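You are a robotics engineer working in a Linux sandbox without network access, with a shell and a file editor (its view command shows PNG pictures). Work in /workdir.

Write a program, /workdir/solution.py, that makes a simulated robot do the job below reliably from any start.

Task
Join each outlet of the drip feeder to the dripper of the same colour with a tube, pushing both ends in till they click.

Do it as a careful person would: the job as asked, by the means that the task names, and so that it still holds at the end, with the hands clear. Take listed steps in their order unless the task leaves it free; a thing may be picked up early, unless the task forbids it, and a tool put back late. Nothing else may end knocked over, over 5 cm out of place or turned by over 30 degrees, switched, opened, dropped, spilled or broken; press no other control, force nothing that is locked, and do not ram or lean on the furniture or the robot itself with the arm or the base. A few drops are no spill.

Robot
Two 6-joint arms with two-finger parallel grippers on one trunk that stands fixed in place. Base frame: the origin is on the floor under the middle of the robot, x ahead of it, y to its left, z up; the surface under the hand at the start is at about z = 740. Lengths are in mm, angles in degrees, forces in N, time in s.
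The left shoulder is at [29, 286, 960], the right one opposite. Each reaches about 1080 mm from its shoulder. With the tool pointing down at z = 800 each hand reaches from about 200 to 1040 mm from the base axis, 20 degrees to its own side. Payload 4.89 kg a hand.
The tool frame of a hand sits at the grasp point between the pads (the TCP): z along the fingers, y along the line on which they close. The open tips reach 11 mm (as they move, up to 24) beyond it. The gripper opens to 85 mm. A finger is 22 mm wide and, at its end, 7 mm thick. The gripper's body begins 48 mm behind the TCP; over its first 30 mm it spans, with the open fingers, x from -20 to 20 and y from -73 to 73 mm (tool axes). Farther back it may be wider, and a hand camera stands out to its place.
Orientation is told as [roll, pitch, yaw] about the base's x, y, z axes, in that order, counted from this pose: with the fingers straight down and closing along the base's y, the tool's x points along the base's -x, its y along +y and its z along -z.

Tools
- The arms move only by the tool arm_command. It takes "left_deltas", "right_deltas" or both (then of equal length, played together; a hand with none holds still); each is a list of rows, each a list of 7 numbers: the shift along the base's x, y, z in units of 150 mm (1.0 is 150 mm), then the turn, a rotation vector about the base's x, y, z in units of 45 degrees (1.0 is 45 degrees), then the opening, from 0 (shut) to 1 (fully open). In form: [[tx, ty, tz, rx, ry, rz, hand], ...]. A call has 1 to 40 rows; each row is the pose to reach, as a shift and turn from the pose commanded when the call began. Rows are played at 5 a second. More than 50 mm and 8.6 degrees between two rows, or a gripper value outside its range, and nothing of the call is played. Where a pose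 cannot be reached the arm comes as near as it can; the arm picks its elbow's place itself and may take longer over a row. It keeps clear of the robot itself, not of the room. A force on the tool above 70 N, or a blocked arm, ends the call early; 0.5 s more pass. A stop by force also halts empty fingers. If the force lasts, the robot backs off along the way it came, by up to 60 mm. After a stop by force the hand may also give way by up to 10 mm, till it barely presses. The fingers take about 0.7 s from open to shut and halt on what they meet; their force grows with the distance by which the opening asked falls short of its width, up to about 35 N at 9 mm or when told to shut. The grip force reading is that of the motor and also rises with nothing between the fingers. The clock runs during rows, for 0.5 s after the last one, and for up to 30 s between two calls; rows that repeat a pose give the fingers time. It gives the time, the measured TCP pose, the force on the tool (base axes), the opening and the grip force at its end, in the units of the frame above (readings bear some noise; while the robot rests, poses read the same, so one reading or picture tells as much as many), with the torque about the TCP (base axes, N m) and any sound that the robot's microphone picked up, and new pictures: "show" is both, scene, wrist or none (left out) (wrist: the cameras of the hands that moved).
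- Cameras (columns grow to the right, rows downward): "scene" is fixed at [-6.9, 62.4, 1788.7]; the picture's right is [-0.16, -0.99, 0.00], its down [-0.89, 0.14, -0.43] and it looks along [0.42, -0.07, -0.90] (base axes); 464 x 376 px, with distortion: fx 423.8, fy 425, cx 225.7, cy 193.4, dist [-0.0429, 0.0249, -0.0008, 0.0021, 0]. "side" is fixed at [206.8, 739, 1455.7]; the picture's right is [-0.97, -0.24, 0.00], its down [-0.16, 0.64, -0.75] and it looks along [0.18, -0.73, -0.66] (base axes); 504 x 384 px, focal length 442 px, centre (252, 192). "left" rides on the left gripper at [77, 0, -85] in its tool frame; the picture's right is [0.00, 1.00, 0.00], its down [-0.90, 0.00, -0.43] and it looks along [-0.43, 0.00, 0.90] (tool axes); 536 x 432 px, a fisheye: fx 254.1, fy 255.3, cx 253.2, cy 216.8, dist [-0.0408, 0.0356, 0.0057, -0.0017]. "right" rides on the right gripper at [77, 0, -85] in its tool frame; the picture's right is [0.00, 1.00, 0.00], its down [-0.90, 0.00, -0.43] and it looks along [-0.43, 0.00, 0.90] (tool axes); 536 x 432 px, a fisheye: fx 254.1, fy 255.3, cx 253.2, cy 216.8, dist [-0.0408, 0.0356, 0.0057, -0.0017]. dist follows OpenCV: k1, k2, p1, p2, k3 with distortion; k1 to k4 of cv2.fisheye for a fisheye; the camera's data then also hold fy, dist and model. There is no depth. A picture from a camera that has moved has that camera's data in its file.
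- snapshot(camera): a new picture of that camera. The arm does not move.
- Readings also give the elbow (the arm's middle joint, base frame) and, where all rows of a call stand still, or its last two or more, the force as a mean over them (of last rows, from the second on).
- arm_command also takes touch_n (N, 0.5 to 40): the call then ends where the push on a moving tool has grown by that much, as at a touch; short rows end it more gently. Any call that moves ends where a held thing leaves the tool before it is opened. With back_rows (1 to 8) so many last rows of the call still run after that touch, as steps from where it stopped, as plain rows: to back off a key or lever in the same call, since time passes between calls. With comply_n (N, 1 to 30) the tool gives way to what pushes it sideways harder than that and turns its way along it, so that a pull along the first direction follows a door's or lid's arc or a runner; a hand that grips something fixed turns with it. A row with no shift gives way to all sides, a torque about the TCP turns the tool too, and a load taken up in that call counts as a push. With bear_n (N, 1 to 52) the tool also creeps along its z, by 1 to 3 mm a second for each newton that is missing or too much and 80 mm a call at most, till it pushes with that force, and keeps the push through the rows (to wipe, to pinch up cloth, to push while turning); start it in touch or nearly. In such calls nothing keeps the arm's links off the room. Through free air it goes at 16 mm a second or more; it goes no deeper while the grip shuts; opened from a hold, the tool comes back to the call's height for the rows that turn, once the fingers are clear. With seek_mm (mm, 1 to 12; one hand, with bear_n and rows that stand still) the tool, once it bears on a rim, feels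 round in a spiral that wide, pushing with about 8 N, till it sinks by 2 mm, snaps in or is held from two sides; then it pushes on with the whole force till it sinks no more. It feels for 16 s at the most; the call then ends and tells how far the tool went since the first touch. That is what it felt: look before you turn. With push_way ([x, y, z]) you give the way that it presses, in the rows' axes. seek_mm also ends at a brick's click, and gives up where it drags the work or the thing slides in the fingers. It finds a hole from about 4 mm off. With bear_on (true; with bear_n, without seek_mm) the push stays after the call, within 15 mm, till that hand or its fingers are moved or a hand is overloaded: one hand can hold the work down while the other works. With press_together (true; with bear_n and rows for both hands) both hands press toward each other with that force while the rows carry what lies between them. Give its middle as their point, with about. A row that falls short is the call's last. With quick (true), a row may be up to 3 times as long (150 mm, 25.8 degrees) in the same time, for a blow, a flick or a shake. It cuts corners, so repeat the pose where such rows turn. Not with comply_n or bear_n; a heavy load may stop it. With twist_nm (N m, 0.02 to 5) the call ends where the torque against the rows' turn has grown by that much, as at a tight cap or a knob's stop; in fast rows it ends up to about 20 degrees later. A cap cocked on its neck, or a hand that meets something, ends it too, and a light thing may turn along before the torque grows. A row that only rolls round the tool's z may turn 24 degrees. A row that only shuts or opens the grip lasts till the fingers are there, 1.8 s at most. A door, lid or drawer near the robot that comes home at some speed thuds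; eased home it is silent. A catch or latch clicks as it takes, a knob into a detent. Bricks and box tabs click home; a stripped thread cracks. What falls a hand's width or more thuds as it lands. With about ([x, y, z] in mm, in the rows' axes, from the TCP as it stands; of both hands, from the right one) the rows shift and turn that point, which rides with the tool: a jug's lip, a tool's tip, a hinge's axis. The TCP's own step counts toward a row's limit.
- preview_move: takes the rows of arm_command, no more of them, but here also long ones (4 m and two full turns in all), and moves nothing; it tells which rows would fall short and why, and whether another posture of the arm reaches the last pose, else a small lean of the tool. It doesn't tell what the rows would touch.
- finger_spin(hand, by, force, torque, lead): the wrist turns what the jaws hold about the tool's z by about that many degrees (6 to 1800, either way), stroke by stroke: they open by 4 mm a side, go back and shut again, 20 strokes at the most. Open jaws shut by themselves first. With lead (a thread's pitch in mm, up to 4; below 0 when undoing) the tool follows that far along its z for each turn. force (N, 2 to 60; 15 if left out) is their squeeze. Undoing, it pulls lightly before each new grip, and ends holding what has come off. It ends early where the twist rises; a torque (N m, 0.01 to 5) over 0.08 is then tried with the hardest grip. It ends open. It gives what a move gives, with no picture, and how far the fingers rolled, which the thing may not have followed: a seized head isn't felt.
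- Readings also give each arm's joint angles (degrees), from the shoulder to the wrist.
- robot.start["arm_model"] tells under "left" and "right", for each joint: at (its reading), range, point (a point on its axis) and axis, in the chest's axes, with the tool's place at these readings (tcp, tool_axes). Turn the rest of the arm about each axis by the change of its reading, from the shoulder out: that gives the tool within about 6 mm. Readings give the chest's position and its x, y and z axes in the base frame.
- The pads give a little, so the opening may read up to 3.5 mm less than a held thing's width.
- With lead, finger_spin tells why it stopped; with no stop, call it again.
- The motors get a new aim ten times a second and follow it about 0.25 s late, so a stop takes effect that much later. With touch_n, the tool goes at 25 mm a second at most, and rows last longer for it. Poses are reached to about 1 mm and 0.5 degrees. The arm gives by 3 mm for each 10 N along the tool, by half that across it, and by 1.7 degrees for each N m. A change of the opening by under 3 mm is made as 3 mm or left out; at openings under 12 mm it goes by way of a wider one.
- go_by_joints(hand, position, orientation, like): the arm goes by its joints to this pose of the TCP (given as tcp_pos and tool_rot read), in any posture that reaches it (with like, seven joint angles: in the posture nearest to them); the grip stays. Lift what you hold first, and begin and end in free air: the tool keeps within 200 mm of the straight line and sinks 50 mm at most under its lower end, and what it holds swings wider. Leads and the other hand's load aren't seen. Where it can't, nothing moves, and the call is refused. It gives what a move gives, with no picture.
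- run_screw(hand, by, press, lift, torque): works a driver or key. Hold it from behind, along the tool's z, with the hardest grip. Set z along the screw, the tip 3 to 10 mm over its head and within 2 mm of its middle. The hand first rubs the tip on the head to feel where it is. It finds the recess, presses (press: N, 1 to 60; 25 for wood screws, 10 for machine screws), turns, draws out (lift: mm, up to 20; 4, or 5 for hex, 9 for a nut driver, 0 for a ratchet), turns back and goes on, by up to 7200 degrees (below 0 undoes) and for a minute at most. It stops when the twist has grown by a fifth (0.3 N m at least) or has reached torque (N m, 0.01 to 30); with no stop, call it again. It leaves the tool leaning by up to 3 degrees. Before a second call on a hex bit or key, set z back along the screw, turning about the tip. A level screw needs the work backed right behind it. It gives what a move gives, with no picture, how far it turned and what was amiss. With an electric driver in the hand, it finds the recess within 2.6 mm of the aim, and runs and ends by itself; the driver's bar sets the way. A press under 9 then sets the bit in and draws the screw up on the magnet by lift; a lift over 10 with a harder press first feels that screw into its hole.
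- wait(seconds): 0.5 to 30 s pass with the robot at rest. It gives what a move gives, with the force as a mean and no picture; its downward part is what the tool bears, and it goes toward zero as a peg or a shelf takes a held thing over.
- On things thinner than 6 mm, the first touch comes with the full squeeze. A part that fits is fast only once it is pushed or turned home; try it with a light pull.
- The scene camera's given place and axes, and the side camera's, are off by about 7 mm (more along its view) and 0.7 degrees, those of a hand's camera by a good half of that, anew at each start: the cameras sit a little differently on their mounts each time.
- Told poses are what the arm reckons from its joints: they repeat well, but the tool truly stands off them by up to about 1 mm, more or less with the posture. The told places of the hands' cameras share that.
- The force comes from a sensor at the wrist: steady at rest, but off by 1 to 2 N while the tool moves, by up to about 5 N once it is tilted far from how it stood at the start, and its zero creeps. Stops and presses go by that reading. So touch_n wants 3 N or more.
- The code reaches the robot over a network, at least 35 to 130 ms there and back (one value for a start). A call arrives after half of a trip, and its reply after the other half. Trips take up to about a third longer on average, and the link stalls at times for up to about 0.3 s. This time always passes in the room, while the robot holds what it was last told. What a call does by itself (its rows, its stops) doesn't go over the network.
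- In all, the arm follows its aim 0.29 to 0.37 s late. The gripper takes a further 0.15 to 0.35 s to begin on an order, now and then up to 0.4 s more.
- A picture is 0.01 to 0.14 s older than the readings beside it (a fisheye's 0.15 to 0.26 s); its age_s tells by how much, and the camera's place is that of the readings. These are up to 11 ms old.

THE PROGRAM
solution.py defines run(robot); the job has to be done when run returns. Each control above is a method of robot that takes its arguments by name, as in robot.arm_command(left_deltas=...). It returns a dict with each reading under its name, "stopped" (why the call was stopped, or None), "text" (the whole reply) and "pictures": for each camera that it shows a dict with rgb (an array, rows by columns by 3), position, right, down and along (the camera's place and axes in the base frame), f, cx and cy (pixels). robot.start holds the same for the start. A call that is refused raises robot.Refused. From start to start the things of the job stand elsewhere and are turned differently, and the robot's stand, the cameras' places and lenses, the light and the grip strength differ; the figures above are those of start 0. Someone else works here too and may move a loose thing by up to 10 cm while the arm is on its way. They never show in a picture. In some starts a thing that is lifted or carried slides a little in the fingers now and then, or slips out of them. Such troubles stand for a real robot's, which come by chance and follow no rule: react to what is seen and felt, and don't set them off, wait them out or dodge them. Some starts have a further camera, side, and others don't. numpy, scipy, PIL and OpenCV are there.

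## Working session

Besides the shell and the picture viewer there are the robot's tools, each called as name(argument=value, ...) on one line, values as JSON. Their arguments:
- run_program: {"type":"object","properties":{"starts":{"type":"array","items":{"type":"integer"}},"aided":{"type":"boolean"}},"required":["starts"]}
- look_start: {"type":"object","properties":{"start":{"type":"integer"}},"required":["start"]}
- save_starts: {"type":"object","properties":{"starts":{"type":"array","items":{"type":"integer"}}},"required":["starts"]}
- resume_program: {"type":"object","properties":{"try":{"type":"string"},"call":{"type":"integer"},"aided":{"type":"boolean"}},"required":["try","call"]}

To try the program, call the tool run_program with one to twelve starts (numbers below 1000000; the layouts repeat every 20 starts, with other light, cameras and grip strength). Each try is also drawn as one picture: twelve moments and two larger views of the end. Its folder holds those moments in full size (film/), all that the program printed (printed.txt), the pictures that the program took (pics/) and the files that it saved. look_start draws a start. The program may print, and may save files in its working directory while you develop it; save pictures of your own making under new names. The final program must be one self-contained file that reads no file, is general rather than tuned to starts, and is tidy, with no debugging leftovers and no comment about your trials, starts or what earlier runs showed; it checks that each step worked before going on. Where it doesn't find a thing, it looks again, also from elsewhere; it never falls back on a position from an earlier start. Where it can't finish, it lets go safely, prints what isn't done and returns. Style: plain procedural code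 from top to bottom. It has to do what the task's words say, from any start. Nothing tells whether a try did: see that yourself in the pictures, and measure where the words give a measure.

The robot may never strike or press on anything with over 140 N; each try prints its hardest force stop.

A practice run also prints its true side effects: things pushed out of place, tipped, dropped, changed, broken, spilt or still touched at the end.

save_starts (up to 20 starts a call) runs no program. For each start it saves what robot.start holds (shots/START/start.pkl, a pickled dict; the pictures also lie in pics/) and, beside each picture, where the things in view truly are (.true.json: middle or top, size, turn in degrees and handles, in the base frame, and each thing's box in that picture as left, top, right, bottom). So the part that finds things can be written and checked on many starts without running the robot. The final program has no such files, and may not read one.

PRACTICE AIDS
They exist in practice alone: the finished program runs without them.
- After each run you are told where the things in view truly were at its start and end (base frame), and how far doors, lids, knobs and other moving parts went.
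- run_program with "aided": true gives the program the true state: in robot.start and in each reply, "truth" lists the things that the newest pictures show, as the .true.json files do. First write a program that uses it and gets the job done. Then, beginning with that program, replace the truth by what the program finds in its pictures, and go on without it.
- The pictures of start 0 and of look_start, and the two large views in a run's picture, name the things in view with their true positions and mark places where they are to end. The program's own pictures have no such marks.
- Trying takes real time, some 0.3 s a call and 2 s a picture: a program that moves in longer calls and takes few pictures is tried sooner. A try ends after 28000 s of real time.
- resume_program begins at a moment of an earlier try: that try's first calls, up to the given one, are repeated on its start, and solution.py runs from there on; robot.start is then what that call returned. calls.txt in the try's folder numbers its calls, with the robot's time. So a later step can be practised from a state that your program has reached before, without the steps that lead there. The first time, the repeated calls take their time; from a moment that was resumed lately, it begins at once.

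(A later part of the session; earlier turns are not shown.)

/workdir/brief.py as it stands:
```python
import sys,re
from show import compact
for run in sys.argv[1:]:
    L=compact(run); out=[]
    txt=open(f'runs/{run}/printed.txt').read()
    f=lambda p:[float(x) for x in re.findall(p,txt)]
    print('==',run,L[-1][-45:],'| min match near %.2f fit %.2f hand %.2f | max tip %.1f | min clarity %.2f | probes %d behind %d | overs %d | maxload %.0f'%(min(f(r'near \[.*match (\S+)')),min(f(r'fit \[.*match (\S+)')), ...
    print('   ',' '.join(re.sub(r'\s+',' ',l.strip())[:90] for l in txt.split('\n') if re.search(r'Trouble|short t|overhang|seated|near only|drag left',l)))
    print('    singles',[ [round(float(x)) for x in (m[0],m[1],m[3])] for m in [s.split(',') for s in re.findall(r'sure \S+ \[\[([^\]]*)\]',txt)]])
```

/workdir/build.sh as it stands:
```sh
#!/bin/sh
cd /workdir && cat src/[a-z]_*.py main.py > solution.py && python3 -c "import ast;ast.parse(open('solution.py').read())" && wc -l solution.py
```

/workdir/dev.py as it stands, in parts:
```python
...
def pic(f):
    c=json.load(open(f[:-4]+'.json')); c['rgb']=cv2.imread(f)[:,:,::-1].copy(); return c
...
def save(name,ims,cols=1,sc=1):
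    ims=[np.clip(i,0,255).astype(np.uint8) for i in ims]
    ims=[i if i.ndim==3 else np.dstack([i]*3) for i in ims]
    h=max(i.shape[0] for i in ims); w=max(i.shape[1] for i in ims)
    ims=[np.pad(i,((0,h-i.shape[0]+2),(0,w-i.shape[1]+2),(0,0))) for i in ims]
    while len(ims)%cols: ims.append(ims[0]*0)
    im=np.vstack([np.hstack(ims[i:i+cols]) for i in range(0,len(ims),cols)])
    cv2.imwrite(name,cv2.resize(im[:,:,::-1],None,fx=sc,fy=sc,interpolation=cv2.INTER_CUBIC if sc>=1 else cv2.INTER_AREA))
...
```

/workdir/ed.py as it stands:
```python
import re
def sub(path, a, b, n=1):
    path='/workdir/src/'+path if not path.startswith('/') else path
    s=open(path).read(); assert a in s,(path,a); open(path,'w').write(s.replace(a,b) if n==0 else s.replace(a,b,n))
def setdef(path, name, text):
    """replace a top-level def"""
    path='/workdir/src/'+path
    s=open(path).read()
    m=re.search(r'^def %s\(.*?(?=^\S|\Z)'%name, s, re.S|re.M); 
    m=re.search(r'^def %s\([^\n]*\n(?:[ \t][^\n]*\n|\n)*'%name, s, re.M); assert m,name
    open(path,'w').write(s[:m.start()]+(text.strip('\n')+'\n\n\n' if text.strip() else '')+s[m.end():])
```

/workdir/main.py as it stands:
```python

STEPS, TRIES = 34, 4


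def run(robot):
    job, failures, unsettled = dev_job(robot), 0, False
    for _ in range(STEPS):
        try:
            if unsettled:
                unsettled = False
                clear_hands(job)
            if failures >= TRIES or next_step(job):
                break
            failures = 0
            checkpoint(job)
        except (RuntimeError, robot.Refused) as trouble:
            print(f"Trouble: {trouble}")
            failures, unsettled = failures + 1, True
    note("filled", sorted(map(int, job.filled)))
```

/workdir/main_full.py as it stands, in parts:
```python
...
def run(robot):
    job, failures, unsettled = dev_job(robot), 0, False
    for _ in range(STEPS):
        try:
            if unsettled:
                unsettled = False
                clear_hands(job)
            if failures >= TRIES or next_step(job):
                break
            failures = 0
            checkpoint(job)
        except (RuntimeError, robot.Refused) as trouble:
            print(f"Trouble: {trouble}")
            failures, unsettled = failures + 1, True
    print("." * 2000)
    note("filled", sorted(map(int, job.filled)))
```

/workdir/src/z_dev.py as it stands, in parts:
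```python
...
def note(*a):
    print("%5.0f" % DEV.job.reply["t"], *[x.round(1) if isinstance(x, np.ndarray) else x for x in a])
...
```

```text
  712   push 0 0 depth 8.0 load 14.7 [ 1.3 -0.4] False
  713   heard snap
  713   push 0 0 depth 11.6 load 10.5 [-0.5  2.8] True
  717 checkpoint call 578
  722 over 0 tubes sure 1.00 []
  722 filled [0, 1, 2, 3, 4, 5, 6, 7, 8, 9, 10, 11]

start 114: the program ran to its end; ended at 695 s after 587 calls; force stops 0; side effects: none; picture: runs/033_start114/film.png
truly, at the start (base frame, mm): drip tube middle [303.0, 178.0, 752.0]; tube end middle [279.0, 303.0, 755.0], turned 42.0 degrees; tube end middle [323.0, 303.0, 755.0], turned 33.0 degrees; drip tube middle [308.0, -107.0, 752.0]; tube end middle [284.0, 18.0, 755.0], turned 42.0 degrees; tube end middle [328.0, 18.0, 755.0], turned 33.0 degrees; drip tube middle [314.0, -392.0, 752.0]; tube end middle [289.0, -267.0, 755.0], turned 42.0 degrees; tube end middle [333.0, -266.0, 755.0], turned 33.0 degrees; drip tube middle [391.0, 180.0, 752.0]; tube end middle [367.0, 304.0, 755.0], turned 42.0 degrees; tube end middle [411.0, 305.0, 755.0], turned 33.0 degrees; drip tube middle [396.0, -105.0, 752.0]; tube end middle [372.0, 19.0, 755.0], turned 42.0 degrees; tube end middle [416.0, 20.0, 755.0], turned 33.0 degrees; drip tube middle [401.0, -390.0, 752.0]
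truly, at the end (base frame, mm): drip tube middle [457.0, -262.0, 849.0]; tube end middle [513.0, -434.0, 839.0], turned 174.0 degrees; tube end middle [468.0, -90.0, 791.0], turned 127.0 degrees; drip tube middle [394.0, 80.0, 840.0]; tube end middle [502.0, 136.0, 839.0], turned -119.0 degrees; tube end middle [466.0, -9.0, 791.0], turned 111.0 degrees; drip tube middle [434.0, -216.0, 817.0]; tube end middle [510.0, -274.0, 839.0], turned 156.0 degrees; tube end middle [469.0, -130.0, 791.0], turned 71.0 degrees; drip tube middle [396.0, 133.0, 851.0]; tube end middle [501.0, 216.0, 839.0], turned -135.0 degrees; tube end middle [466.0, 31.0, 791.0], turned 117.0 degrees; drip tube middle [438.0, 129.0, 828.0]; tube end middle [499.0, 296.0, 839.0], turned -124.0 degrees; tube end middle [467.0, -49.0, 791.0], turned 84.0 degrees; drip tube middle [436.0, -278.0, 810.0]
9 -0.2] False
  567   heard snap
  567   push 0 0 depth 12.9 load 8.5 [ 0.4 -0.6] True
  569 checkpoint call 485
  574 over 1 tubes sure 0.95 []
  574 pick [-145.3, 385.6, 6.5, 89.6, -0.0] left 15 0 90.98874936925768
  580   fit [-145.2, 385.4, 7.3, 89.4, 0.9] match 0.91
  584   near [-144.6, 386.8, 5.7, 88.9, -0.9] match 0.91
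  584   near flat [-144.6, 386.8, 6.1, 88.9, 1.1] match 0.91
  586   down [ 0.  -0.3 -0.1 -0.   0.2  0. ] [ 0.9 -0.2 -1.3]
  587   grip 12.8 held [-14.2   0.   25.6 180.   15.2] y 0.0
  588 outlet 2 50 55
  596   in hand [ 0.  -0.2 -0.3 -0.  -1. ] tip -0.5 match 0.78
  596   socket [0.  0.8 0.2] clarity 0.18 drift 0.2
  602   hold [-6.2 -7.7 42.5] [ 75. -40. 125.] -15 15
  602   probe [0. 0.] 0
  606   push 0 0 depth 2.7 load 1.9 [-0.4 -1.5] False
  606   push 0 0 depth 4.1 load 2.8 [-1.1 -0.1] False
  607   push 0 0 depth 5.6 load 5.9 [1.8 0.3] False
  608   push 0 0 depth 7.8 load 6.8 [ 0.2 -0.5] False
  609   push 0 0 depth 8.9 load 10.9 [0.9 0.5] False
  610   push 0 0 depth 10.2 load 14.7 [0.9 1.3] False
  611   heard snap
  611   push 0 0 depth 13.7 load 9.8 [-0.7 -1.4] True
  616 checkpoint call 523
  620 over 0 tubes sure 0.70 [[-157.1, 187.8, 6.5, -116.5, -0.0]]
  624 over 0 tubes sure 0.95 [[-147.2, 214.0, 6.5, 73.3, -0.0]]
  628 drag right [-150.4  203.4   24. ] [ -90.1 -349.2   26. ] yaw -105 to 81 tilt 0
  637   grip 12.8 [0.4 0.4 0.8]
  649 checkpoint call 544
  655 over 0 tubes sure 0.96 [[-102.1, -359.5, 6.5, -97.7, -0.0]]
  655 pick [-102.1, -359.5, 6.5, -97.7, -0.0] right 32 0 -96.27728972259713
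  661   fit [-102.4, -360.6, 5.2, -98.5, 2.7] match 0.86
  665   near [-102.6, -359.9, 5.2, -97.1, -1.7] match 0.88
  665   near flat [-102.7, -359.6, 5.8, -97.4, 0.3] match 0.86
  666   down [-0.   0.1  0.2 -0.4  0.3 -0.2] [1.  0.  0.4]
  668   grip 12.8 held [-10.    0.   31.7 180.   32.3] y 0.2
  669 dripper 5 yaw 0.0 room 18 swing 240
  680   in hand [-0.  -0.7  0.8  0.   5.1] tip 1.9 match 0.88
  680   socket [-0.2  0.3 -0. ] clarity 0.61 drift 0.7
  680   probe [0. 0.] 0
  682   push 0 0 depth 2.1 load 3.0 [-2.2  1.6] False
  683   push 0 0 depth 3.7 load 6.2 [-0.9  0.2] False
  684   push 0 0 depth 6.1 load 6.5 [-0.4 -0.9] False
  685   push 0 0 depth 6.8 load 10.8 [-0.4 -0.7] False
  686   push 0 0 depth 7.7 load 15.0 [-0.3  1.6] False
  687   heard snap
  687   push 0 0 depth 11.7 load 10.6 [ 0.3 -0.3] True
  690 checkpoint call 581
  695 over 0 tubes sure 1.00 []
  695 filled [0, 1, 2, 3, 4, 5, 6, 7, 8, 9, 10, 11]

start 115: the program ran to its end; ended at 736 s after 580 calls; force stops 0; side effects: none; picture: runs/033_start115/film.png
truly, at the start (base frame, mm): drip tube middle [371.0, 165.0, 752.0]; tube end middle [350.0, 290.0, 755.0], turned 40.0 degrees; tube end middle [394.0, 289.0, 755.0], turned 32.0 degrees; drip tube middle [368.0, -120.0, 752.0]; tube end middle [348.0, 5.0, 755.0], turned 40.0 degrees; tube end middle [392.0, 4.0, 755.0], turned 32.0 degrees; drip tube middle [366.0, -405.0, 752.0]; tube end middle [345.0, -280.0, 755.0], turned 40.0 degrees; tube end middle [389.0, -281.0, 755.0], turned 32.0 degrees; drip tube middle [459.0, 164.0, 752.0]; tube end middle [438.0, 289.0, 755.0], turned 40.0 degrees; tube end middle [482.0, 289.0, 755.0], turned 32.0 degrees; drip tube middle [456.0, -121.0, 752.0]; tube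 end middle [436.0, 4.0, 755.0], turned 40.0 degrees; tube end middle [480.0, 4.0, 755.0], turned 32.0 degrees; drip tube middle [454.0, -406.0, 752.0]
truly, at the end (base frame, mm): drip tube middle [507.0, -280.0, 846.0]; tube end middle [564.0, -453.0, 839.0], turned 172.0 degrees; tube end middle [528.0, -108.0, 791.0], turned 108.0 degrees; drip tube middle [459.0, 65.0, 840.0]; tube end middle [569.0, 117.0, 839.0], turned -119.0 degrees; tube end middle [528.0, -27.0, 791.0], turned 105.0 degrees; drip tube middle [483.0, -237.0, 817.0]; tube end middle [565.0, -293.0, 839.0], turned 158.0 degrees; tube end middle [528.0, -147.0, 791.0], turned -61.0 degrees; drip tube middle [462.0, 117.0, 850.0]; tube end middle [569.0, 197.0, 840.0], turned -134.0 degrees; tube end middle [530.0, 13.0, 791.0], turned 163.0 degrees; drip tube middle [504.0, 111.0, 828.0]; tube end middle [570.0, 276.0, 839.0], turned -125.0 degrees; tube end middle [529.0, -67.0, 791.0], turned 82.0 degrees; drip tube middle [500.0, -292.0, 811.0]
oad 10.4 [-1.5  0.8] False
  602   heard snap
  602   push 0 0 depth 12.5 load 7.7 [ 0.8 -1. ] True
  605 checkpoint call 483
  611 over 1 tubes sure 0.94 []
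  611 pick [-145.3, 385.2, 6.5, 89.5, -0.0] left 15 0 89.25395061975735
  617   fit [-145.1, 384.9, 8.7, 88.5, 0.4] match 0.90
  621   near [-144.7, 386.0, 6.7, 88.6, -1.3] match 0.92
  621   near flat [-144.7, 386.5, 6.6, 88.9, 0.7] match 0.91
  623   down [-0.6 -0.1  0.3 -0.2 -0.2 -0.1] [-1.2 -0.2 -1.2]
  624   grip 13.2 held [-14.2  -0.   25.3 180.   14.8] y -0.4
  625 outlet 2 50 55
  634   in hand [-0.  -0.8 -0.1 -0.  -0.9] tip -0.3 match 0.79
  634   socket [0.  0.4 0.6] clarity 0.17 drift 0.8
  641   hold [-4.8 -7.7 41.8] [ 75. -40. 125.] -15 15
  641   probe [0. 0.] 0
  644   push 0 0 depth 2.8 load -0.1 [-0.1  0.7] False
  645   push 0 0 depth 4.3 load 2.9 [1.2 0.6] False
  646   push 0 0 depth 5.7 load 6.2 [0.7 0.3] False
  647   push 0 0 depth 7.9 load 6.4 [ 0.6 -0.8] False
  648   push 0 0 depth 9.1 load 10.6 [1.1 0.1] False
  649   push 0 0 depth 10.1 load 15.6 [1.6 1.3] False
  650   heard snap
  650   push 0 0 depth 14.0 load 9.4 [-1.6 -1.1] True
  655 checkpoint call 521
  660 over 0 tubes sure 0.81 [[-140.7, 214.3, 6.5, 81.3, -0.0]]
  663 drag right [-142.4  203.4   24. ] [ -90.1 -349.2   26. ] yaw -99 to 80 tilt 0
  672   grip 12.8 [0.7 0.  0.5]
  684 checkpoint call 536
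  690 over 0 tubes sure 0.96 [[-96.9, -357.5, 6.5, -99.8, -0.0]]
  690 pick [-96.9, -357.5, 6.5, -99.8, -0.0] right 32 0 -100.09159617104707
  697   fit [-97.4, -358.4, 5.9, -100.6, 1.2] match 0.87
  701   near [-97.4, -358.3, 5.3, -100.1, -1.7] match 0.88
  701   near flat [-97.4, -358.1, 5.9, -100.1, 0.3] match 0.86
  703   down [ 0.1  0.1  0.1 -0.3  0.2 -0.1] [-0.7 -0.2  1.3]
  705   grip 12.8 held [-10.2   0.   31.5 180.   32.2] y 0.1
  706 dripper 5 yaw -7.5 room 17 swing 240
  717   in hand [-0.  -0.5  0.5 -0.   4.1] tip 1.3 match 0.85
  717   socket [0.4 0.1 0. ] clarity 0.65 drift 0.5
  717   probe [0. 0.] 0
  720   push 0 0 depth 2.1 load 1.9 [-0.5 -0.1] False
  721   push 0 0 depth 3.4 load 4.3 [-0.3 -0.5] False
  722   push 0 0 depth 5.8 load 5.1 [-0.7 -0.1] False
  723   push 0 0 depth 6.5 load 9.4 [-0.6 -0.4] False
  724   push 0 0 depth 7.5 load 14.1 [-0.   1.9] False
  725   push 0 0 depth 8.4 load 20.0 [-0.5 -0.1] False
  726   heard snap
  726   push 0 0 depth 12.6 load 14.9 [-3.1  0.1] True
  730 checkpoint call 574
  735 over 0 tubes sure 1.00 []
  735 filled [0, 1, 2, 3, 4, 5, 6, 7, 8, 9, 10, 11]

start 116: the program ran to its end; ended at 726 s after 596 calls; force stops 0; side effects: none; picture: runs/033_start116/film.png
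truly, at the start (base frame, mm): drip tube middle [279.0, 166.0, 752.0]; tube end middle [256.0, 291.0, 755.0], turned 41.0 degrees; tube end middle [300.0, 291.0, 755.0], turned 32.0 degrees; drip tube middle [280.0, -119.0, 752.0]; tube end middle [258.0, 6.0, 755.0], turned 41.0 degrees; tube end middle [302.0, 6.0, 755.0], turned 32.0 degrees; drip tube middle [281.0, -404.0, 752.0]; tube end middle [259.0, -279.0, 755.0], turned 41.0 degrees; tube end middle [303.0, -279.0, 755.0], turned 32.0 degrees; drip tube middle [367.0, 167.0, 752.0]; tube end middle [344.0, 291.0, 755.0], turned 41.0 degrees; tube end middle [388.0, 292.0, 755.0], turned 32.0 degrees; drip tube middle [368.0, -118.0, 752.0]; tube end middle [346.0, 6.0, 755.0], turned 41.0 degrees; tube end middle [390.0, 7.0, 755.0], turned 32.0 degrees; drip tube middle [369.0, -403.0, 752.0]
truly, at the end (base frame, mm): drip tube middle [426.0, -279.0, 831.0]; tube end middle [480.0, -449.0, 839.0], turned 167.0 degrees; tube end middle [440.0, -105.0, 791.0], turned 101.0 degrees; drip tube middle [368.0, 67.0, 839.0]; tube end middle [477.0, 121.0, 839.0], turned -119.0 degrees; tube end middle [440.0, -24.0, 791.0], turned 108.0 degrees; drip tube middle [392.0, -234.0, 825.0]; tube end middle [479.0, -289.0, 839.0], turned 157.0 degrees; tube end middle [440.0, -144.0, 791.0], turned 120.0 degrees; drip tube middle [370.0, 119.0, 850.0]; tube end middle [477.0, 201.0, 839.0], turned -136.0 degrees; tube end middle [439.0, 16.0, 791.0], turned -170.0 degrees; drip tube middle [412.0, 114.0, 828.0]; tube end middle [477.0, 280.0, 839.0], turned -122.0 degrees; tube end middle [439.0, -63.0, 791.0], turned 83.0 degrees; drip tube middle [424.0, -285.0, 812.0]
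596   behind 7.6 [-0.8 -0.6  0.1]
  597   push 9 0 depth 0.1 load 10.4 [-0.7] False
  598   heard snap
  598   push 9 0 depth 4.3 load 7.8 [-1.8] True
  601 checkpoint call 502
  607 over 1 tubes sure 0.95 []
  607 pick [-145.0, 384.7, 6.5, 89.8, -0.0] left 15 0 90.0742286237288
  613   fit [-144.6, 385.2, 7.2, 88.6, 0.5] match 0.88
  616   near [-144.7, 386.2, 6.2, 89.2, -1.7] match 0.87
  616   near flat [-144.6, 386.4, 6.4, 89.1, 0.3] match 0.88
  618   down [-0.6 -0.3  0.  -0.1  0.1  0. ] [0.2 0.4 0. ]
  620   grip 12.9 held [-14.3  -0.   25.5 180.   15.1] y -0.8
  621 outlet 2 50 55
  629   in hand [ 0.  -0.4  0.1 -0.   1.1] tip 0.4 match 0.73
  629   socket [-0.   0.   0.7] clarity 0.16 drift 0.4
  636   hold [-4.3 -4.7 42.9] [ 75. -40. 125.] -15 15
  636   probe [0. 0.] 0
  639   push 0 0 depth 3.0 load 0.1 [-0.  -0.1] False
  640   push 0 0 depth 4.8 load 2.3 [-0.8  0.5] False
  641   push 0 0 depth 6.3 load 5.9 [-0.   1.9] False
  642   push 0 0 depth 8.6 load 6.6 [ 0.2 -0.9] False
  643   push 0 0 depth 9.4 load 10.4 [0.3 0.4] False
  644   push 0 0 depth 10.6 load 13.6 [0.3 1.2] False
  645   heard snap
  645   push 0 0 depth 14.8 load 9.2 [-0.3  0.5] True
  649 checkpoint call 539
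  654 over 0 tubes sure 0.87 [[-143.8, 218.4, 6.5, 80.8, -0.0]]
  656 drag right [-145.6  207.5   24. ] [ -90.1 -349.2   26. ] yaw -99 to 80 tilt 0
  666   grip 12.9 [ 0.  -0.1  0.7]
  677 checkpoint call 554
  683 over 0 tubes sure 0.95 [[-93.2, -357.2, 6.5, -100.2, -0.0]]
  683 pick [-93.2, -357.2, 6.5, -100.2, -0.0] right 32 0 -100.00028553758716
  690   fit [-93.1, -356.4, 8.6, -99.8, 0.0] match 0.87
  694   near [-92.6, -357.9, 7.0, -99.5, -1.4] match 0.88
  694   near flat [-92.6, -358.6, 6.7, -99.7, 0.6] match 0.87
  696   down [-0.4 -0.4 -0.1  0.1 -0.1 -0.1] [ 2.6 -0.6  0.3]
  697   grip 12.9 held [-10.4   0.   30.3 180.   31.9] y 0.2
  698 dripper 5 yaw -7.5 room 17 swing 200
  710   in hand [-0.   0.2  0.6 -0.   2.3] tip 1.1 match 0.86
  710   socket [ 0.8 -0.1 -0. ] clarity 0.61 drift -0.2
  710   probe [0. 0.] 0
  712   push 0 0 depth 2.9 load 2.6 [-0.4  1.8] False
  713   push 0 0 depth 3.8 load 4.7 [0.  0.7] False
  714   push 0 0 depth 6.4 load 5.4 [-0.4  0.9] False
  715   push 0 0 depth 7.5 load 9.9 [-0.5  0.6] False
  716   push 0 0 depth 8.6 load 14.3 [-1.1  0.8] False
  717   heard snap
  717   push 0 0 depth 12.7 load 8.6 [ 0.7 -1.8] True
  720 checkpoint call 590
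  725 over 0 tubes sure 1.00 []
  725 filled [0, 1, 2, 3, 4, 5, 6, 7, 8, 9, 10, 11]

start 119: the program ran to its end; ended at 754 s after 613 calls; force stops 0; side effects: none; picture: runs/033_start119/film.png
truly, at the start (base frame, mm): drip tube middle [302.0, 237.0, 752.0]; tube end middle [276.0, 361.0, 755.0], turned 43.0 degrees; tube end middle [320.0, 362.0, 755.0], turned 34.0 degrees; drip tube middle [313.0, -48.0, 752.0]; tube end middle [286.0, 76.0, 755.0], turned 43.0 degrees; tube end middle [330.0, 78.0, 755.0], turned 34.0 degrees; drip tube middle [323.0, -333.0, 752.0]; tube end middle [297.0, -209.0, 755.0], turned 43.0 degrees; tube end middle [341.0, -207.0, 755.0], turned 34.0 degrees; drip tube middle [390.0, 240.0, 752.0]; tube end middle [364.0, 364.0, 755.0], turned 43.0 degrees; tube end middle [408.0, 366.0, 755.0], turned 34.0 degrees; drip tube middle [401.0, -45.0, 752.0]; tube end middle [374.0, 79.0, 755.0], turned 43.0 degrees; tube end middle [418.0, 81.0, 755.0], turned 34.0 degrees; drip tube middle [411.0, -329.0, 752.0]
truly, at the end (base frame, mm): drip tube middle [464.0, -201.0, 851.0]; tube end middle [524.0, -371.0, 839.0], turned -176.0 degrees; tube end middle [472.0, -28.0, 791.0], turned -95.0 degrees; drip tube middle [394.0, 142.0, 839.0]; tube end middle [502.0, 198.0, 839.0], turned -119.0 degrees; tube end middle [468.0, 53.0, 791.0], turned 104.0 degrees; drip tube middle [439.0, -155.0, 818.0]; tube end middle [518.0, -211.0, 839.0], turned 157.0 degrees; tube end middle [473.0, -67.0, 791.0], turned 86.0 degrees; drip tube middle [396.0, 194.0, 848.0]; tube end middle [499.0, 278.0, 839.0], turned -127.0 degrees; tube end middle [468.0, 93.0, 791.0], turned 148.0 degrees; drip tube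 middle [438.0, 189.0, 828.0]; tube end middle [496.0, 358.0, 839.0], turned -121.0 degrees; tube end middle [470.0, 13.0, 791.0], turned 85.0 degrees; drip tube middle [445.0, -216.0, 810.0]
s sure 0.94 []
  618 pick [-145.2, 385.6, 6.5, 89.6, -0.0] left 25 5 92.08105666237049
  625   fit [-144.5, 384.0, 8.8, 87.9, -5.4] match 0.87
  629   near [-143.2, 387.9, 5.1, 89.4, -2.7] match 0.87
  629   near flat [-143.2, 387.7, 5.8, 89.4, -0.7] match 0.87
  630   down [ 0.1 -0.   0.4 -0.  -0.   0.4] [-0.2  0.8  1.7]
  632   grip 12.8 held [-11.7  -0.   30.6 180.   24.9] y -0.4
  633 outlet 2 50 55
  641   in hand [ 0.   0.3  0.9 -0.   2.5] tip 1.4 match 0.90
  641   socket [0.  0.4 0.4] clarity 0.22 drift -0.3
  648   hold [-3.6 -7.5 41.3] [ 75. -40. 125.] -15 15
  648   probe [0. 0.] 0
  650   push 0 0 depth 2.5 load -0.4 [0.3 0.1] False
  652   push 0 0 depth 4.3 load -0.1 [ 0.1 -0. ] False
  652   push 0 0 depth 5.7 load 3.2 [-0.9 -1. ] False
  653   push 0 0 depth 6.8 load 5.6 [0.2 0. ] False
  654   push 0 0 depth 9.0 load 5.1 [-0.1 -1.3] False
  656   push 0 0 depth 10.4 load 10.2 [0.8 0.4] False
  656   push 0 0 depth 11.1 load 13.0 [0.9 0.9] False
  657   heard snap
  657   push 0 0 depth 14.5 load 8.3 [-0.9 -1.1] True
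  663 checkpoint call 543
  668 over 0 tubes sure 0.71 [[-136.1, 183.2, 6.5, 67.8, -0.0]]
  673 over 0 tubes sure 0.70 [[-134.5, 184.0, 6.5, 63.5, 0.0]]
  678 over 0 tubes sure 0.87 [[-134.6, 186.6, 6.5, 67.1, -0.0]]
  683 drag right [-138.9  176.4   24. ] [ -90.1 -349.2   26. ] yaw -110 to 82 tilt 0
  693   grip 12.8 [-0.3  0.   0.7]
  705 checkpoint call 570
  712 over 0 tubes sure 0.93 [[-130.3, -349.9, 6.5, -110.1, -0.0]]
  712 pick [-130.3, -349.9, 6.5, -110.1, -0.0] right 32 0 -107.66138553631289
  718   fit [-130.4, -351.1, 4.5, -110.1, 0.6] match 0.86
  722   near [-130.7, -350.0, 5.5, -110.0, -1.0] match 0.89
  722   near flat [-130.7, -349.9, 6.0, -110.0, 1.0] match 0.87
  724   down [ 0.2  0.2 -0.1 -0.1  0.3  0.1] [-2.1 -2.1  0.6]
  725   grip 12.8 held [-10.3  -0.   31.6 180.   32.3] y -0.0
  726 dripper 5 yaw 0.0 room 18 swing 240
  738   in hand [ 0.  -0.2  0.8  0.   5.2] tip 1.9 match 0.85
  738   socket [ 0.1  0.4 -0. ] clarity 0.56 drift 0.2
  738   probe [0. 0.] 0
  740   push 0 0 depth 2.3 load 2.7 [-0.3  0.2] False
  741   push 0 0 depth 3.8 load 5.9 [ 0.1 -0.1] False
  742   push 0 0 depth 6.2 load 6.1 [1.  0.2] False
  743   push 0 0 depth 7.2 load 10.6 [ 0.5 -0.6] False
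  744   push 0 0 depth 8.4 load 14.5 [-1.   1.3] False
  745   heard snap
  745   push 0 0 depth 12.3 load 11.6 [ 0.1 -0.4] True
  749 checkpoint call 607
  754 over 0 tubes sure 1.00 []
  754 filled [0, 1, 2, 3, 4, 5, 6, 7, 8, 9, 10, 11]
```

```bash
cd /workdir && cp -r src src_033 && python3 - <<'E'
from ed import *
sub('/workdir/main.py','''    note("filled"''','''    print("." * 2000)\n    note("filled"''')
E
./build.sh; python3 brief.py $(ls runs | grep ^033) | grep -v singles | cut -c1-230; sed -i 's/03\[012\]/033/' z1.py; python3 z1.py | sed 's/np.float64//g'
```

```text
1506 solution.py
== 033_start102 752 filled [0 1 2 3 4 5 6 7 8 9 10 11] | min match near 0.83 fit 0.83 hand 0.70 | max tip 3.7 | min clarity 0.24 | probes 12 behind 2 | overs 18 | maxload 28 {'snap'}
    
== 033_start104 687 filled [0 1 2 3 4 5 6 7 8 9 10 11] | min match near 0.84 fit 0.77 hand 0.67 | max tip 2.3 | min clarity 0.19 | probes 12 behind 1 | overs 17 | maxload 25 {'snap'}
    
== 033_start106 709 filled [0 1 2 3 4 5 6 7 8 9 10 11] | min match near 0.83 fit 0.84 hand 0.78 | max tip 3.3 | min clarity 0.22 | probes 12 behind 4 | overs 18 | maxload 26 {'snap'}
    
== 033_start108 724 filled [0 1 2 3 4 5 6 7 8 9 10 11] | min match near 0.85 fit 0.70 hand 0.79 | max tip 2.7 | min clarity 0.24 | probes 12 behind 3 | overs 17 | maxload 20 {'snap'}
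    652 drag left [-138.1 163.7 26. ] [ -89. -343. 28.] yaw -121 to 77 tilt -15
== 033_start109 760 filled [0 1 2 3 4 5 6 7 8 9 10 11] | min match near 0.85 fit 0.81 hand 0.70 | max tip 4.3 | min clarity 0.17 | probes 14 behind 2 | overs 18 | maxload 25 {'snap'}
    
== 033_start111 746 filled [0 1 2 3 4 5 6 7 8 9 10 11] | min match near 0.85 fit 0.85 hand 0.75 | max tip 2.0 | min clarity 0.19 | probes 12 behind 1 | overs 17 | maxload 17 {'snap'}
    
== 033_start112 722 filled [0 1 2 3 4 5 6 7 8 9 10 11] | min match near 0.84 fit 0.82 hand 0.72 | max tip 2.3 | min clarity 0.21 | probes 12 behind 0 | overs 18 | maxload 19 {'snap'}
    
== 033_start114 695 filled [0 1 2 3 4 5 6 7 8 9 10 11] | min match near 0.85 fit 0.82 hand 0.74 | max tip 2.3 | min clarity 0.18 | probes 12 behind 1 | overs 18 | maxload 20 {'snap'}
    
== 033_start115 735 filled [0 1 2 3 4 5 6 7 8 9 10 11] | min match near 0.85 fit 0.82 hand 0.75 | max tip 2.2 | min clarity 0.17 | probes 12 behind 0 | overs 17 | maxload 20 {'snap'}
    
== 033_start116 725 filled [0 1 2 3 4 5 6 7 8 9 10 11] | min match near 0.83 fit 0.83 hand 0.73 | max tip 2.1 | min clarity 0.16 | probes 12 behind 2 | overs 17 | maxload 30 {'snap'}
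    
== 033_start117 692 filled [0 1 2 3 4 5 6 7 8 9 10 11] | min match near 0.85 fit 0.84 hand 0.67 | max tip 3.1 | min clarity 0.21 | probes 12 behind 1 | overs 17 | maxload 27 {'snap'}
    
== 033_start119 754 filled [0 1 2 3 4 5 6 7 8 9 10 11] | min match near 0.83 fit 0.81 hand 0.80 | max tip 1.9 | min clarity 0.22 | probes 12 behind 4 | overs 19 | maxload 17 {'snap'}
    
dripper 0 12 lean [32] z 6.8+-0.4 pitch -3.1+-1.1 contact 2.9+-0.5 corr -0.31 slope -0.45 resid 0.50 behind 1 reprobe [] tip 0.6
dripper 1 12 lean [32] z 5.5+-0.3 pitch -6.6+-0.8 contact 3.3+-1.3 corr -0.26 slope -1.03 resid 1.26 behind 3 reprobe [] tip -0.2
dripper 2 12 lean [32] z 6.1+-0.2 pitch -2.8+-0.6 contact 3.1+-0.6 corr 0.21 slope 0.60 resid 0.63 behind 1 reprobe [] tip 0.6
dripper 3 12 lean [32, 36] z 6.2+-0.3 pitch -0.7+-0.6 contact 2.9+-0.5 corr 0.75 slope 1.50 resid 0.34 behind 0 reprobe [] tip 2.4
dripper 4 12 lean [32, 36] z 5.8+-0.5 pitch -2.6+-1.6 contact 2.4+-0.8 corr 0.77 slope 1.15 resid 0.50 behind 0 reprobe [] tip 0.6
dripper 5 12 lean [32] z 6.2+-0.3 pitch -1.1+-0.6 contact 2.7+-0.7 corr 0.62 slope 1.53 resid 0.54 behind 0 reprobe [(6.1)] tip 1.6
outlet 0 12 lean [8, 15] z 6.5+-0.2 pitch -0.9+-1.6 contact 3.4+-0.9 corr -0.01 slope -0.02 resid 0.87 behind 4 reprobe [] tip 0.6
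outlet 1 12 lean [8, 15] z 6.5+-0.2 pitch -1.4+-1.5 contact 3.6+-1.0 corr 0.05 slope 0.21 resid 0.99 behind 2 reprobe [] tip 1.5
outlet 2 12 lean [15, 25] z 6.1+-0.3 pitch -1.9+-0.9 contact 4.6+-0.5 corr -0.57 slope -1.01 resid 0.43 behind 2 reprobe [] tip -0.1
outlet 3 12 lean [15] z 6.4+-0.4 pitch -1.7+-1.6 contact 3.0+-0.6 corr -0.71 slope -1.17 resid 0.43 behind 1 reprobe [] tip 0.5
outlet 4 12 lean [15] z 6.3+-0.2 pitch -1.0+-1.0 contact 4.3+-1.0 corr -0.38 slope -1.87 resid 0.96 behind 3 reprobe [] tip -0.7
outlet 5 12 lean [15] z 6.1+-0.2 pitch -1.4+-1.3 contact 4.2+-0.7 corr -0.55 slope -2.08 resid 0.57 behind 4 reprobe [] tip 1.9
```

resume_program(try="032_start6017", call=490)

```text
start 6017: the program ran to its end; ended at 914 s after 250 calls; force stops 0; side effects: none; picture: runs/034_start6017/film.png
truly, at the start (base frame, mm): drip tube middle [280.0, 180.0, 752.0]; tube end middle [257.0, 304.0, 755.0], turned 41.0 degrees; tube end middle [301.0, 305.0, 755.0], turned 33.0 degrees; drip tube middle [283.0, -105.0, 752.0]; tube end middle [260.0, 19.0, 755.0], turned 41.0 degrees; tube end middle [304.0, 20.0, 755.0], turned 33.0 degrees; drip tube middle [286.0, -390.0, 752.0]; tube end middle [263.0, -266.0, 755.0], turned 41.0 degrees; tube end middle [307.0, -265.0, 755.0], turned 33.0 degrees; drip tube middle [368.0, 181.0, 752.0]; tube end middle [345.0, 305.0, 755.0], turned 41.0 degrees; tube end middle [389.0, 306.0, 755.0], turned 33.0 degrees; drip tube middle [371.0, -104.0, 752.0]; tube end middle [348.0, 20.0, 755.0], turned 41.0 degrees; tube end middle [392.0, 21.0, 755.0], turned 33.0 degrees; drip tube middle [374.0, -389.0, 752.0]
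truly, at the end (base frame, mm): drip tube middle [279.0, 180.0, 752.0]; tube end middle [257.0, 304.0, 755.0], turned 29.0 degrees; tube end middle [301.0, 305.0, 756.0], turned 66.0 degrees; drip tube middle [381.0, 86.0, 807.0]; tube end middle [479.0, 136.0, 840.0], turned -118.0 degrees; tube end middle [442.0, -9.0, 791.0], turned 103.0 degrees; drip tube middle [397.0, -217.0, 826.0]; tube end middle [483.0, -274.0, 840.0], turned 155.0 degrees; tube end middle [443.0, -129.0, 791.0], turned 90.0 degrees; drip tube middle [319.0, 85.0, 778.0]; tube end middle [425.0, 127.0, 774.0], turned 163.0 degrees; tube end middle [441.0, 31.0, 791.0], turned 127.0 degrees; drip tube middle [415.0, 129.0, 821.0]; tube end middle [477.0, 295.0, 839.0], turned -125.0 degrees; tube end middle [442.0, -49.0, 791.0], turned 83.0 degrees; drip tube middle [406.0, -277.0, 812.0]
-16.0, 194.7, 18.1, -16.3, -49.8] [18.3 18.1]
Trouble: there was no room to drag a tube
  860 over 1 tubes sure 0.50 [[-3.2, 193.3, 6.5, -8.4, -0.0]]
  864 over 1 tubes sure 0.50 [[-16.7, 202.9, 6.5, 148.4, 0.0]]
  869 over 1 tubes sure 0.50 [[-10.0, 193.3, 6.5, -23.2, -0.0]]
  875 over 1 tubes sure 0.50 [[-2.9, 190.6, 6.5, 7.1, 0.0]]
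  875   space 0.80
  875 stray [-16.0, 194.9, 17.5, -16.8, -50.6] [18.1 17.8]
Trouble: there was no room to drag a tube
................................................................................................................................................................................................................................................................................................................................................................................................................................................................................................................................................................................................................................................................................................................................................................................................................................................................................................................................................................................................................................................................................................................................................................................................................................................................................................................................................................................................................................................................................................................................................................................................................................................................................................................................................................................................................................................................................................................................................................................................................................................................................
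  914 filled [0, 1, 3, 4, 5, 6, 8, 9, 10]
```

```bash
cd /workdir && python3 show.py 034_start6017 | cut -c1-500; ls runs/034_start6017/pics | grep png | sort -n | tr '\n' ' '
```

```text
586 restored /workdir/runs/032_start6017/state_435.pkl
588 over 1 tubes sure -0.04 []
592 over 1 tubes sure -0.04 []
598 over 1 tubes sure 0.50 [[11.0 208.8 6.5 -6.8 -0.0]]
603 over 1 tubes sure -0.07 []
603 space 0.73
603 stray [2.5 203.6 57.4 354.2 -19.3] [6.5 16.5]
608 pick [2.5 203.6 57.4 354.2 -19.3] left 32 0 -5.1415820213383086 | fit [2.2 203.6 59.4 355.2 -20.6] match 0.73 | near [19.6 202.3 45.0 356.0 -4.8] match 0.78 | down [-0.6 0.3 8 0.3 0.4 0 ] [-0.8 2.5 19.9] | grip 12.9 held [-8.2 0 38.2 180 32.6] y -2.7
619 dripper 1 yaw 37.5 room 9 swing 240 | in hand [0 0.2 -7.4 0 -10.6] tip -9.6 match 0.76 | socket [0.8 -0.3 0 ] clarity 0.37 drift -0.2 | probe [0 0.] 0
     push (0,0) 3.1/0 5.2/0 8.2/0 10.3/0 12.4/0 15.4/-0 15.5/8 15.7/14 | probe [0 0.] -8
     push (0,0) 2.9/0 4.9/1 7.8/0 9.9/0 12.6/1 14.5/2 14.7/8 15.0/16 | probe [0 0.] 8
     push (0,0) 3.3/0 5.2/0 7.6/0 10.7/0 12.6/1 15.7/1 16.1/4 16.2/11 16.4/18 | probe [2.5 0 ] 0
     push (0,0) 3.2/-0 5.1/0 7.4/0 10.6/1 12.6/1 15.2/-0 15.7/7 15.7/12 15.9/18 | probe [2.5 0 ] -8
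     push (0,0) 2.4/0 4.4/0 7.6/0 9.7/0 12.5/-0 14.6/0 15.1/6 15.6/11 16.1/17 | probe [2.5 0 ] 8
     push (0,0) 3.3/1 5.2/0 7.3/1 10.2/0 12.4/1 15.1/1 16.0/5 16.1/11 16.2/18 | probe [-2.5 0 ] 0
     push (0,0) 2.9/0 5.1/0 7.0/0 10.3/0 12.2/0 14.7/0 15.6/4 15.7/12 | probe [-2.5 0 ] -8
     push (0,0) 2.9/0 4.8/1 7.2/1 10.1/1 12.2/1 14.5/3 14.6/8 14.8/16 | behind 0.0 [0.7 -2.6 -1.4]
     push (9,0) 4.0/0 7.1/0 11.1/0
Trouble: a plug did not go into its socket
750 over 1 tubes sure 0.50 [[-3.4 192.0 6.5 -11.5 -0.0]]
754 over 1 tubes sure 0.50 [[-17.0 203.1 6.5 148.5 0.0]]
759 over 1 tubes sure 0.50 [[-9.9 193.3 6.5 -22.1 -0.0]]
765 over 1 tubes sure 0.50 [[-3.3 190.1 6.5 4.6 0.0]]
765 space 0.80
765 stray [-15.5 194.4 17.3 -16.7 -48.6] [18.4 18.1]
Trouble: there was no room to drag a tube
804 over 1 tubes sure 0.50 [[-3.4 192.8 6.5 -9.0 0.0]]
808 over 1 tubes sure 0.50 [[-17.1 202.7 6.5 147.4 0.0]]
814 over 1 tubes sure 0.50 [[-10.1 193.7 6.5 -22.6 -0.0]]
819 over 1 tubes sure 0.50 [[-2.9 189.5 6.5 3.4 -0.0]]
819 space 0.79
819 stray [-16.0 194.7 18.1 -16.3 -49.8] [18.3 18.1]
Trouble: there was no room to drag a tube
860 over 1 tubes sure 0.50 [[-3.2 193.3 6.5 -8.4 -0.0]]
864 over 1 tubes sure 0.50 [[-16.7 202.9 6.5 148.4 0.0]]
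869 over 1 tubes sure 0.50 [[-10.0 193.3 6.5 -23.2 -0.0]]
875 over 1 tubes sure 0.50 [[-2.9 190.6 6.5 7.1 0.0]]
875 space 0.80
875 stray [-16.0 194.9 17.5 -16.8 -50.6] [18.1 17.8]
Trouble: there was no room to drag a tube
914 filled [0 1 3 4 5 6 8 9 10]
540_left.png 543_right.png 546_left.png 548_right.png 551_left.png 553_right.png 556_left.png 558_right.png 559_scene.png 564_left.png 567_left.png 586_left.png 693_left.png 695_right.png 698_left.png 700_right.png 703_left.png 705_right.png 708_left.png 710_right.png 711_scene.png 727_left.png 729_right.png 733_left.png 735_right.png 738_left.png 740_right.png 743_left.png 745_right.png 746_scene.png 762_left.png 764_right.png 767_left.png 770_right.png 773_left.png 775_right.png 778_left.png 780_right.png 781_scene.png 
```

```bash
cd /workdir && python3 - <<'E'
from dev import *
ims=[pic(f'runs/034_start6017/pics/{f}.png')['rgb'][60:330,120:390] for f in ['564_left','567_left','586_left']]
ims+=[pic(f'runs/034_start6017/pics/{f}.png')['rgb'][30:300,120:390] for f in ['693_left','703_left']]+[pic(f'runs/034_start6017/pics/711_scene.png')['rgb'][106:376,0:270]]
save('v/a.png',ims,3,2)
E
```

```text
(no output)
```

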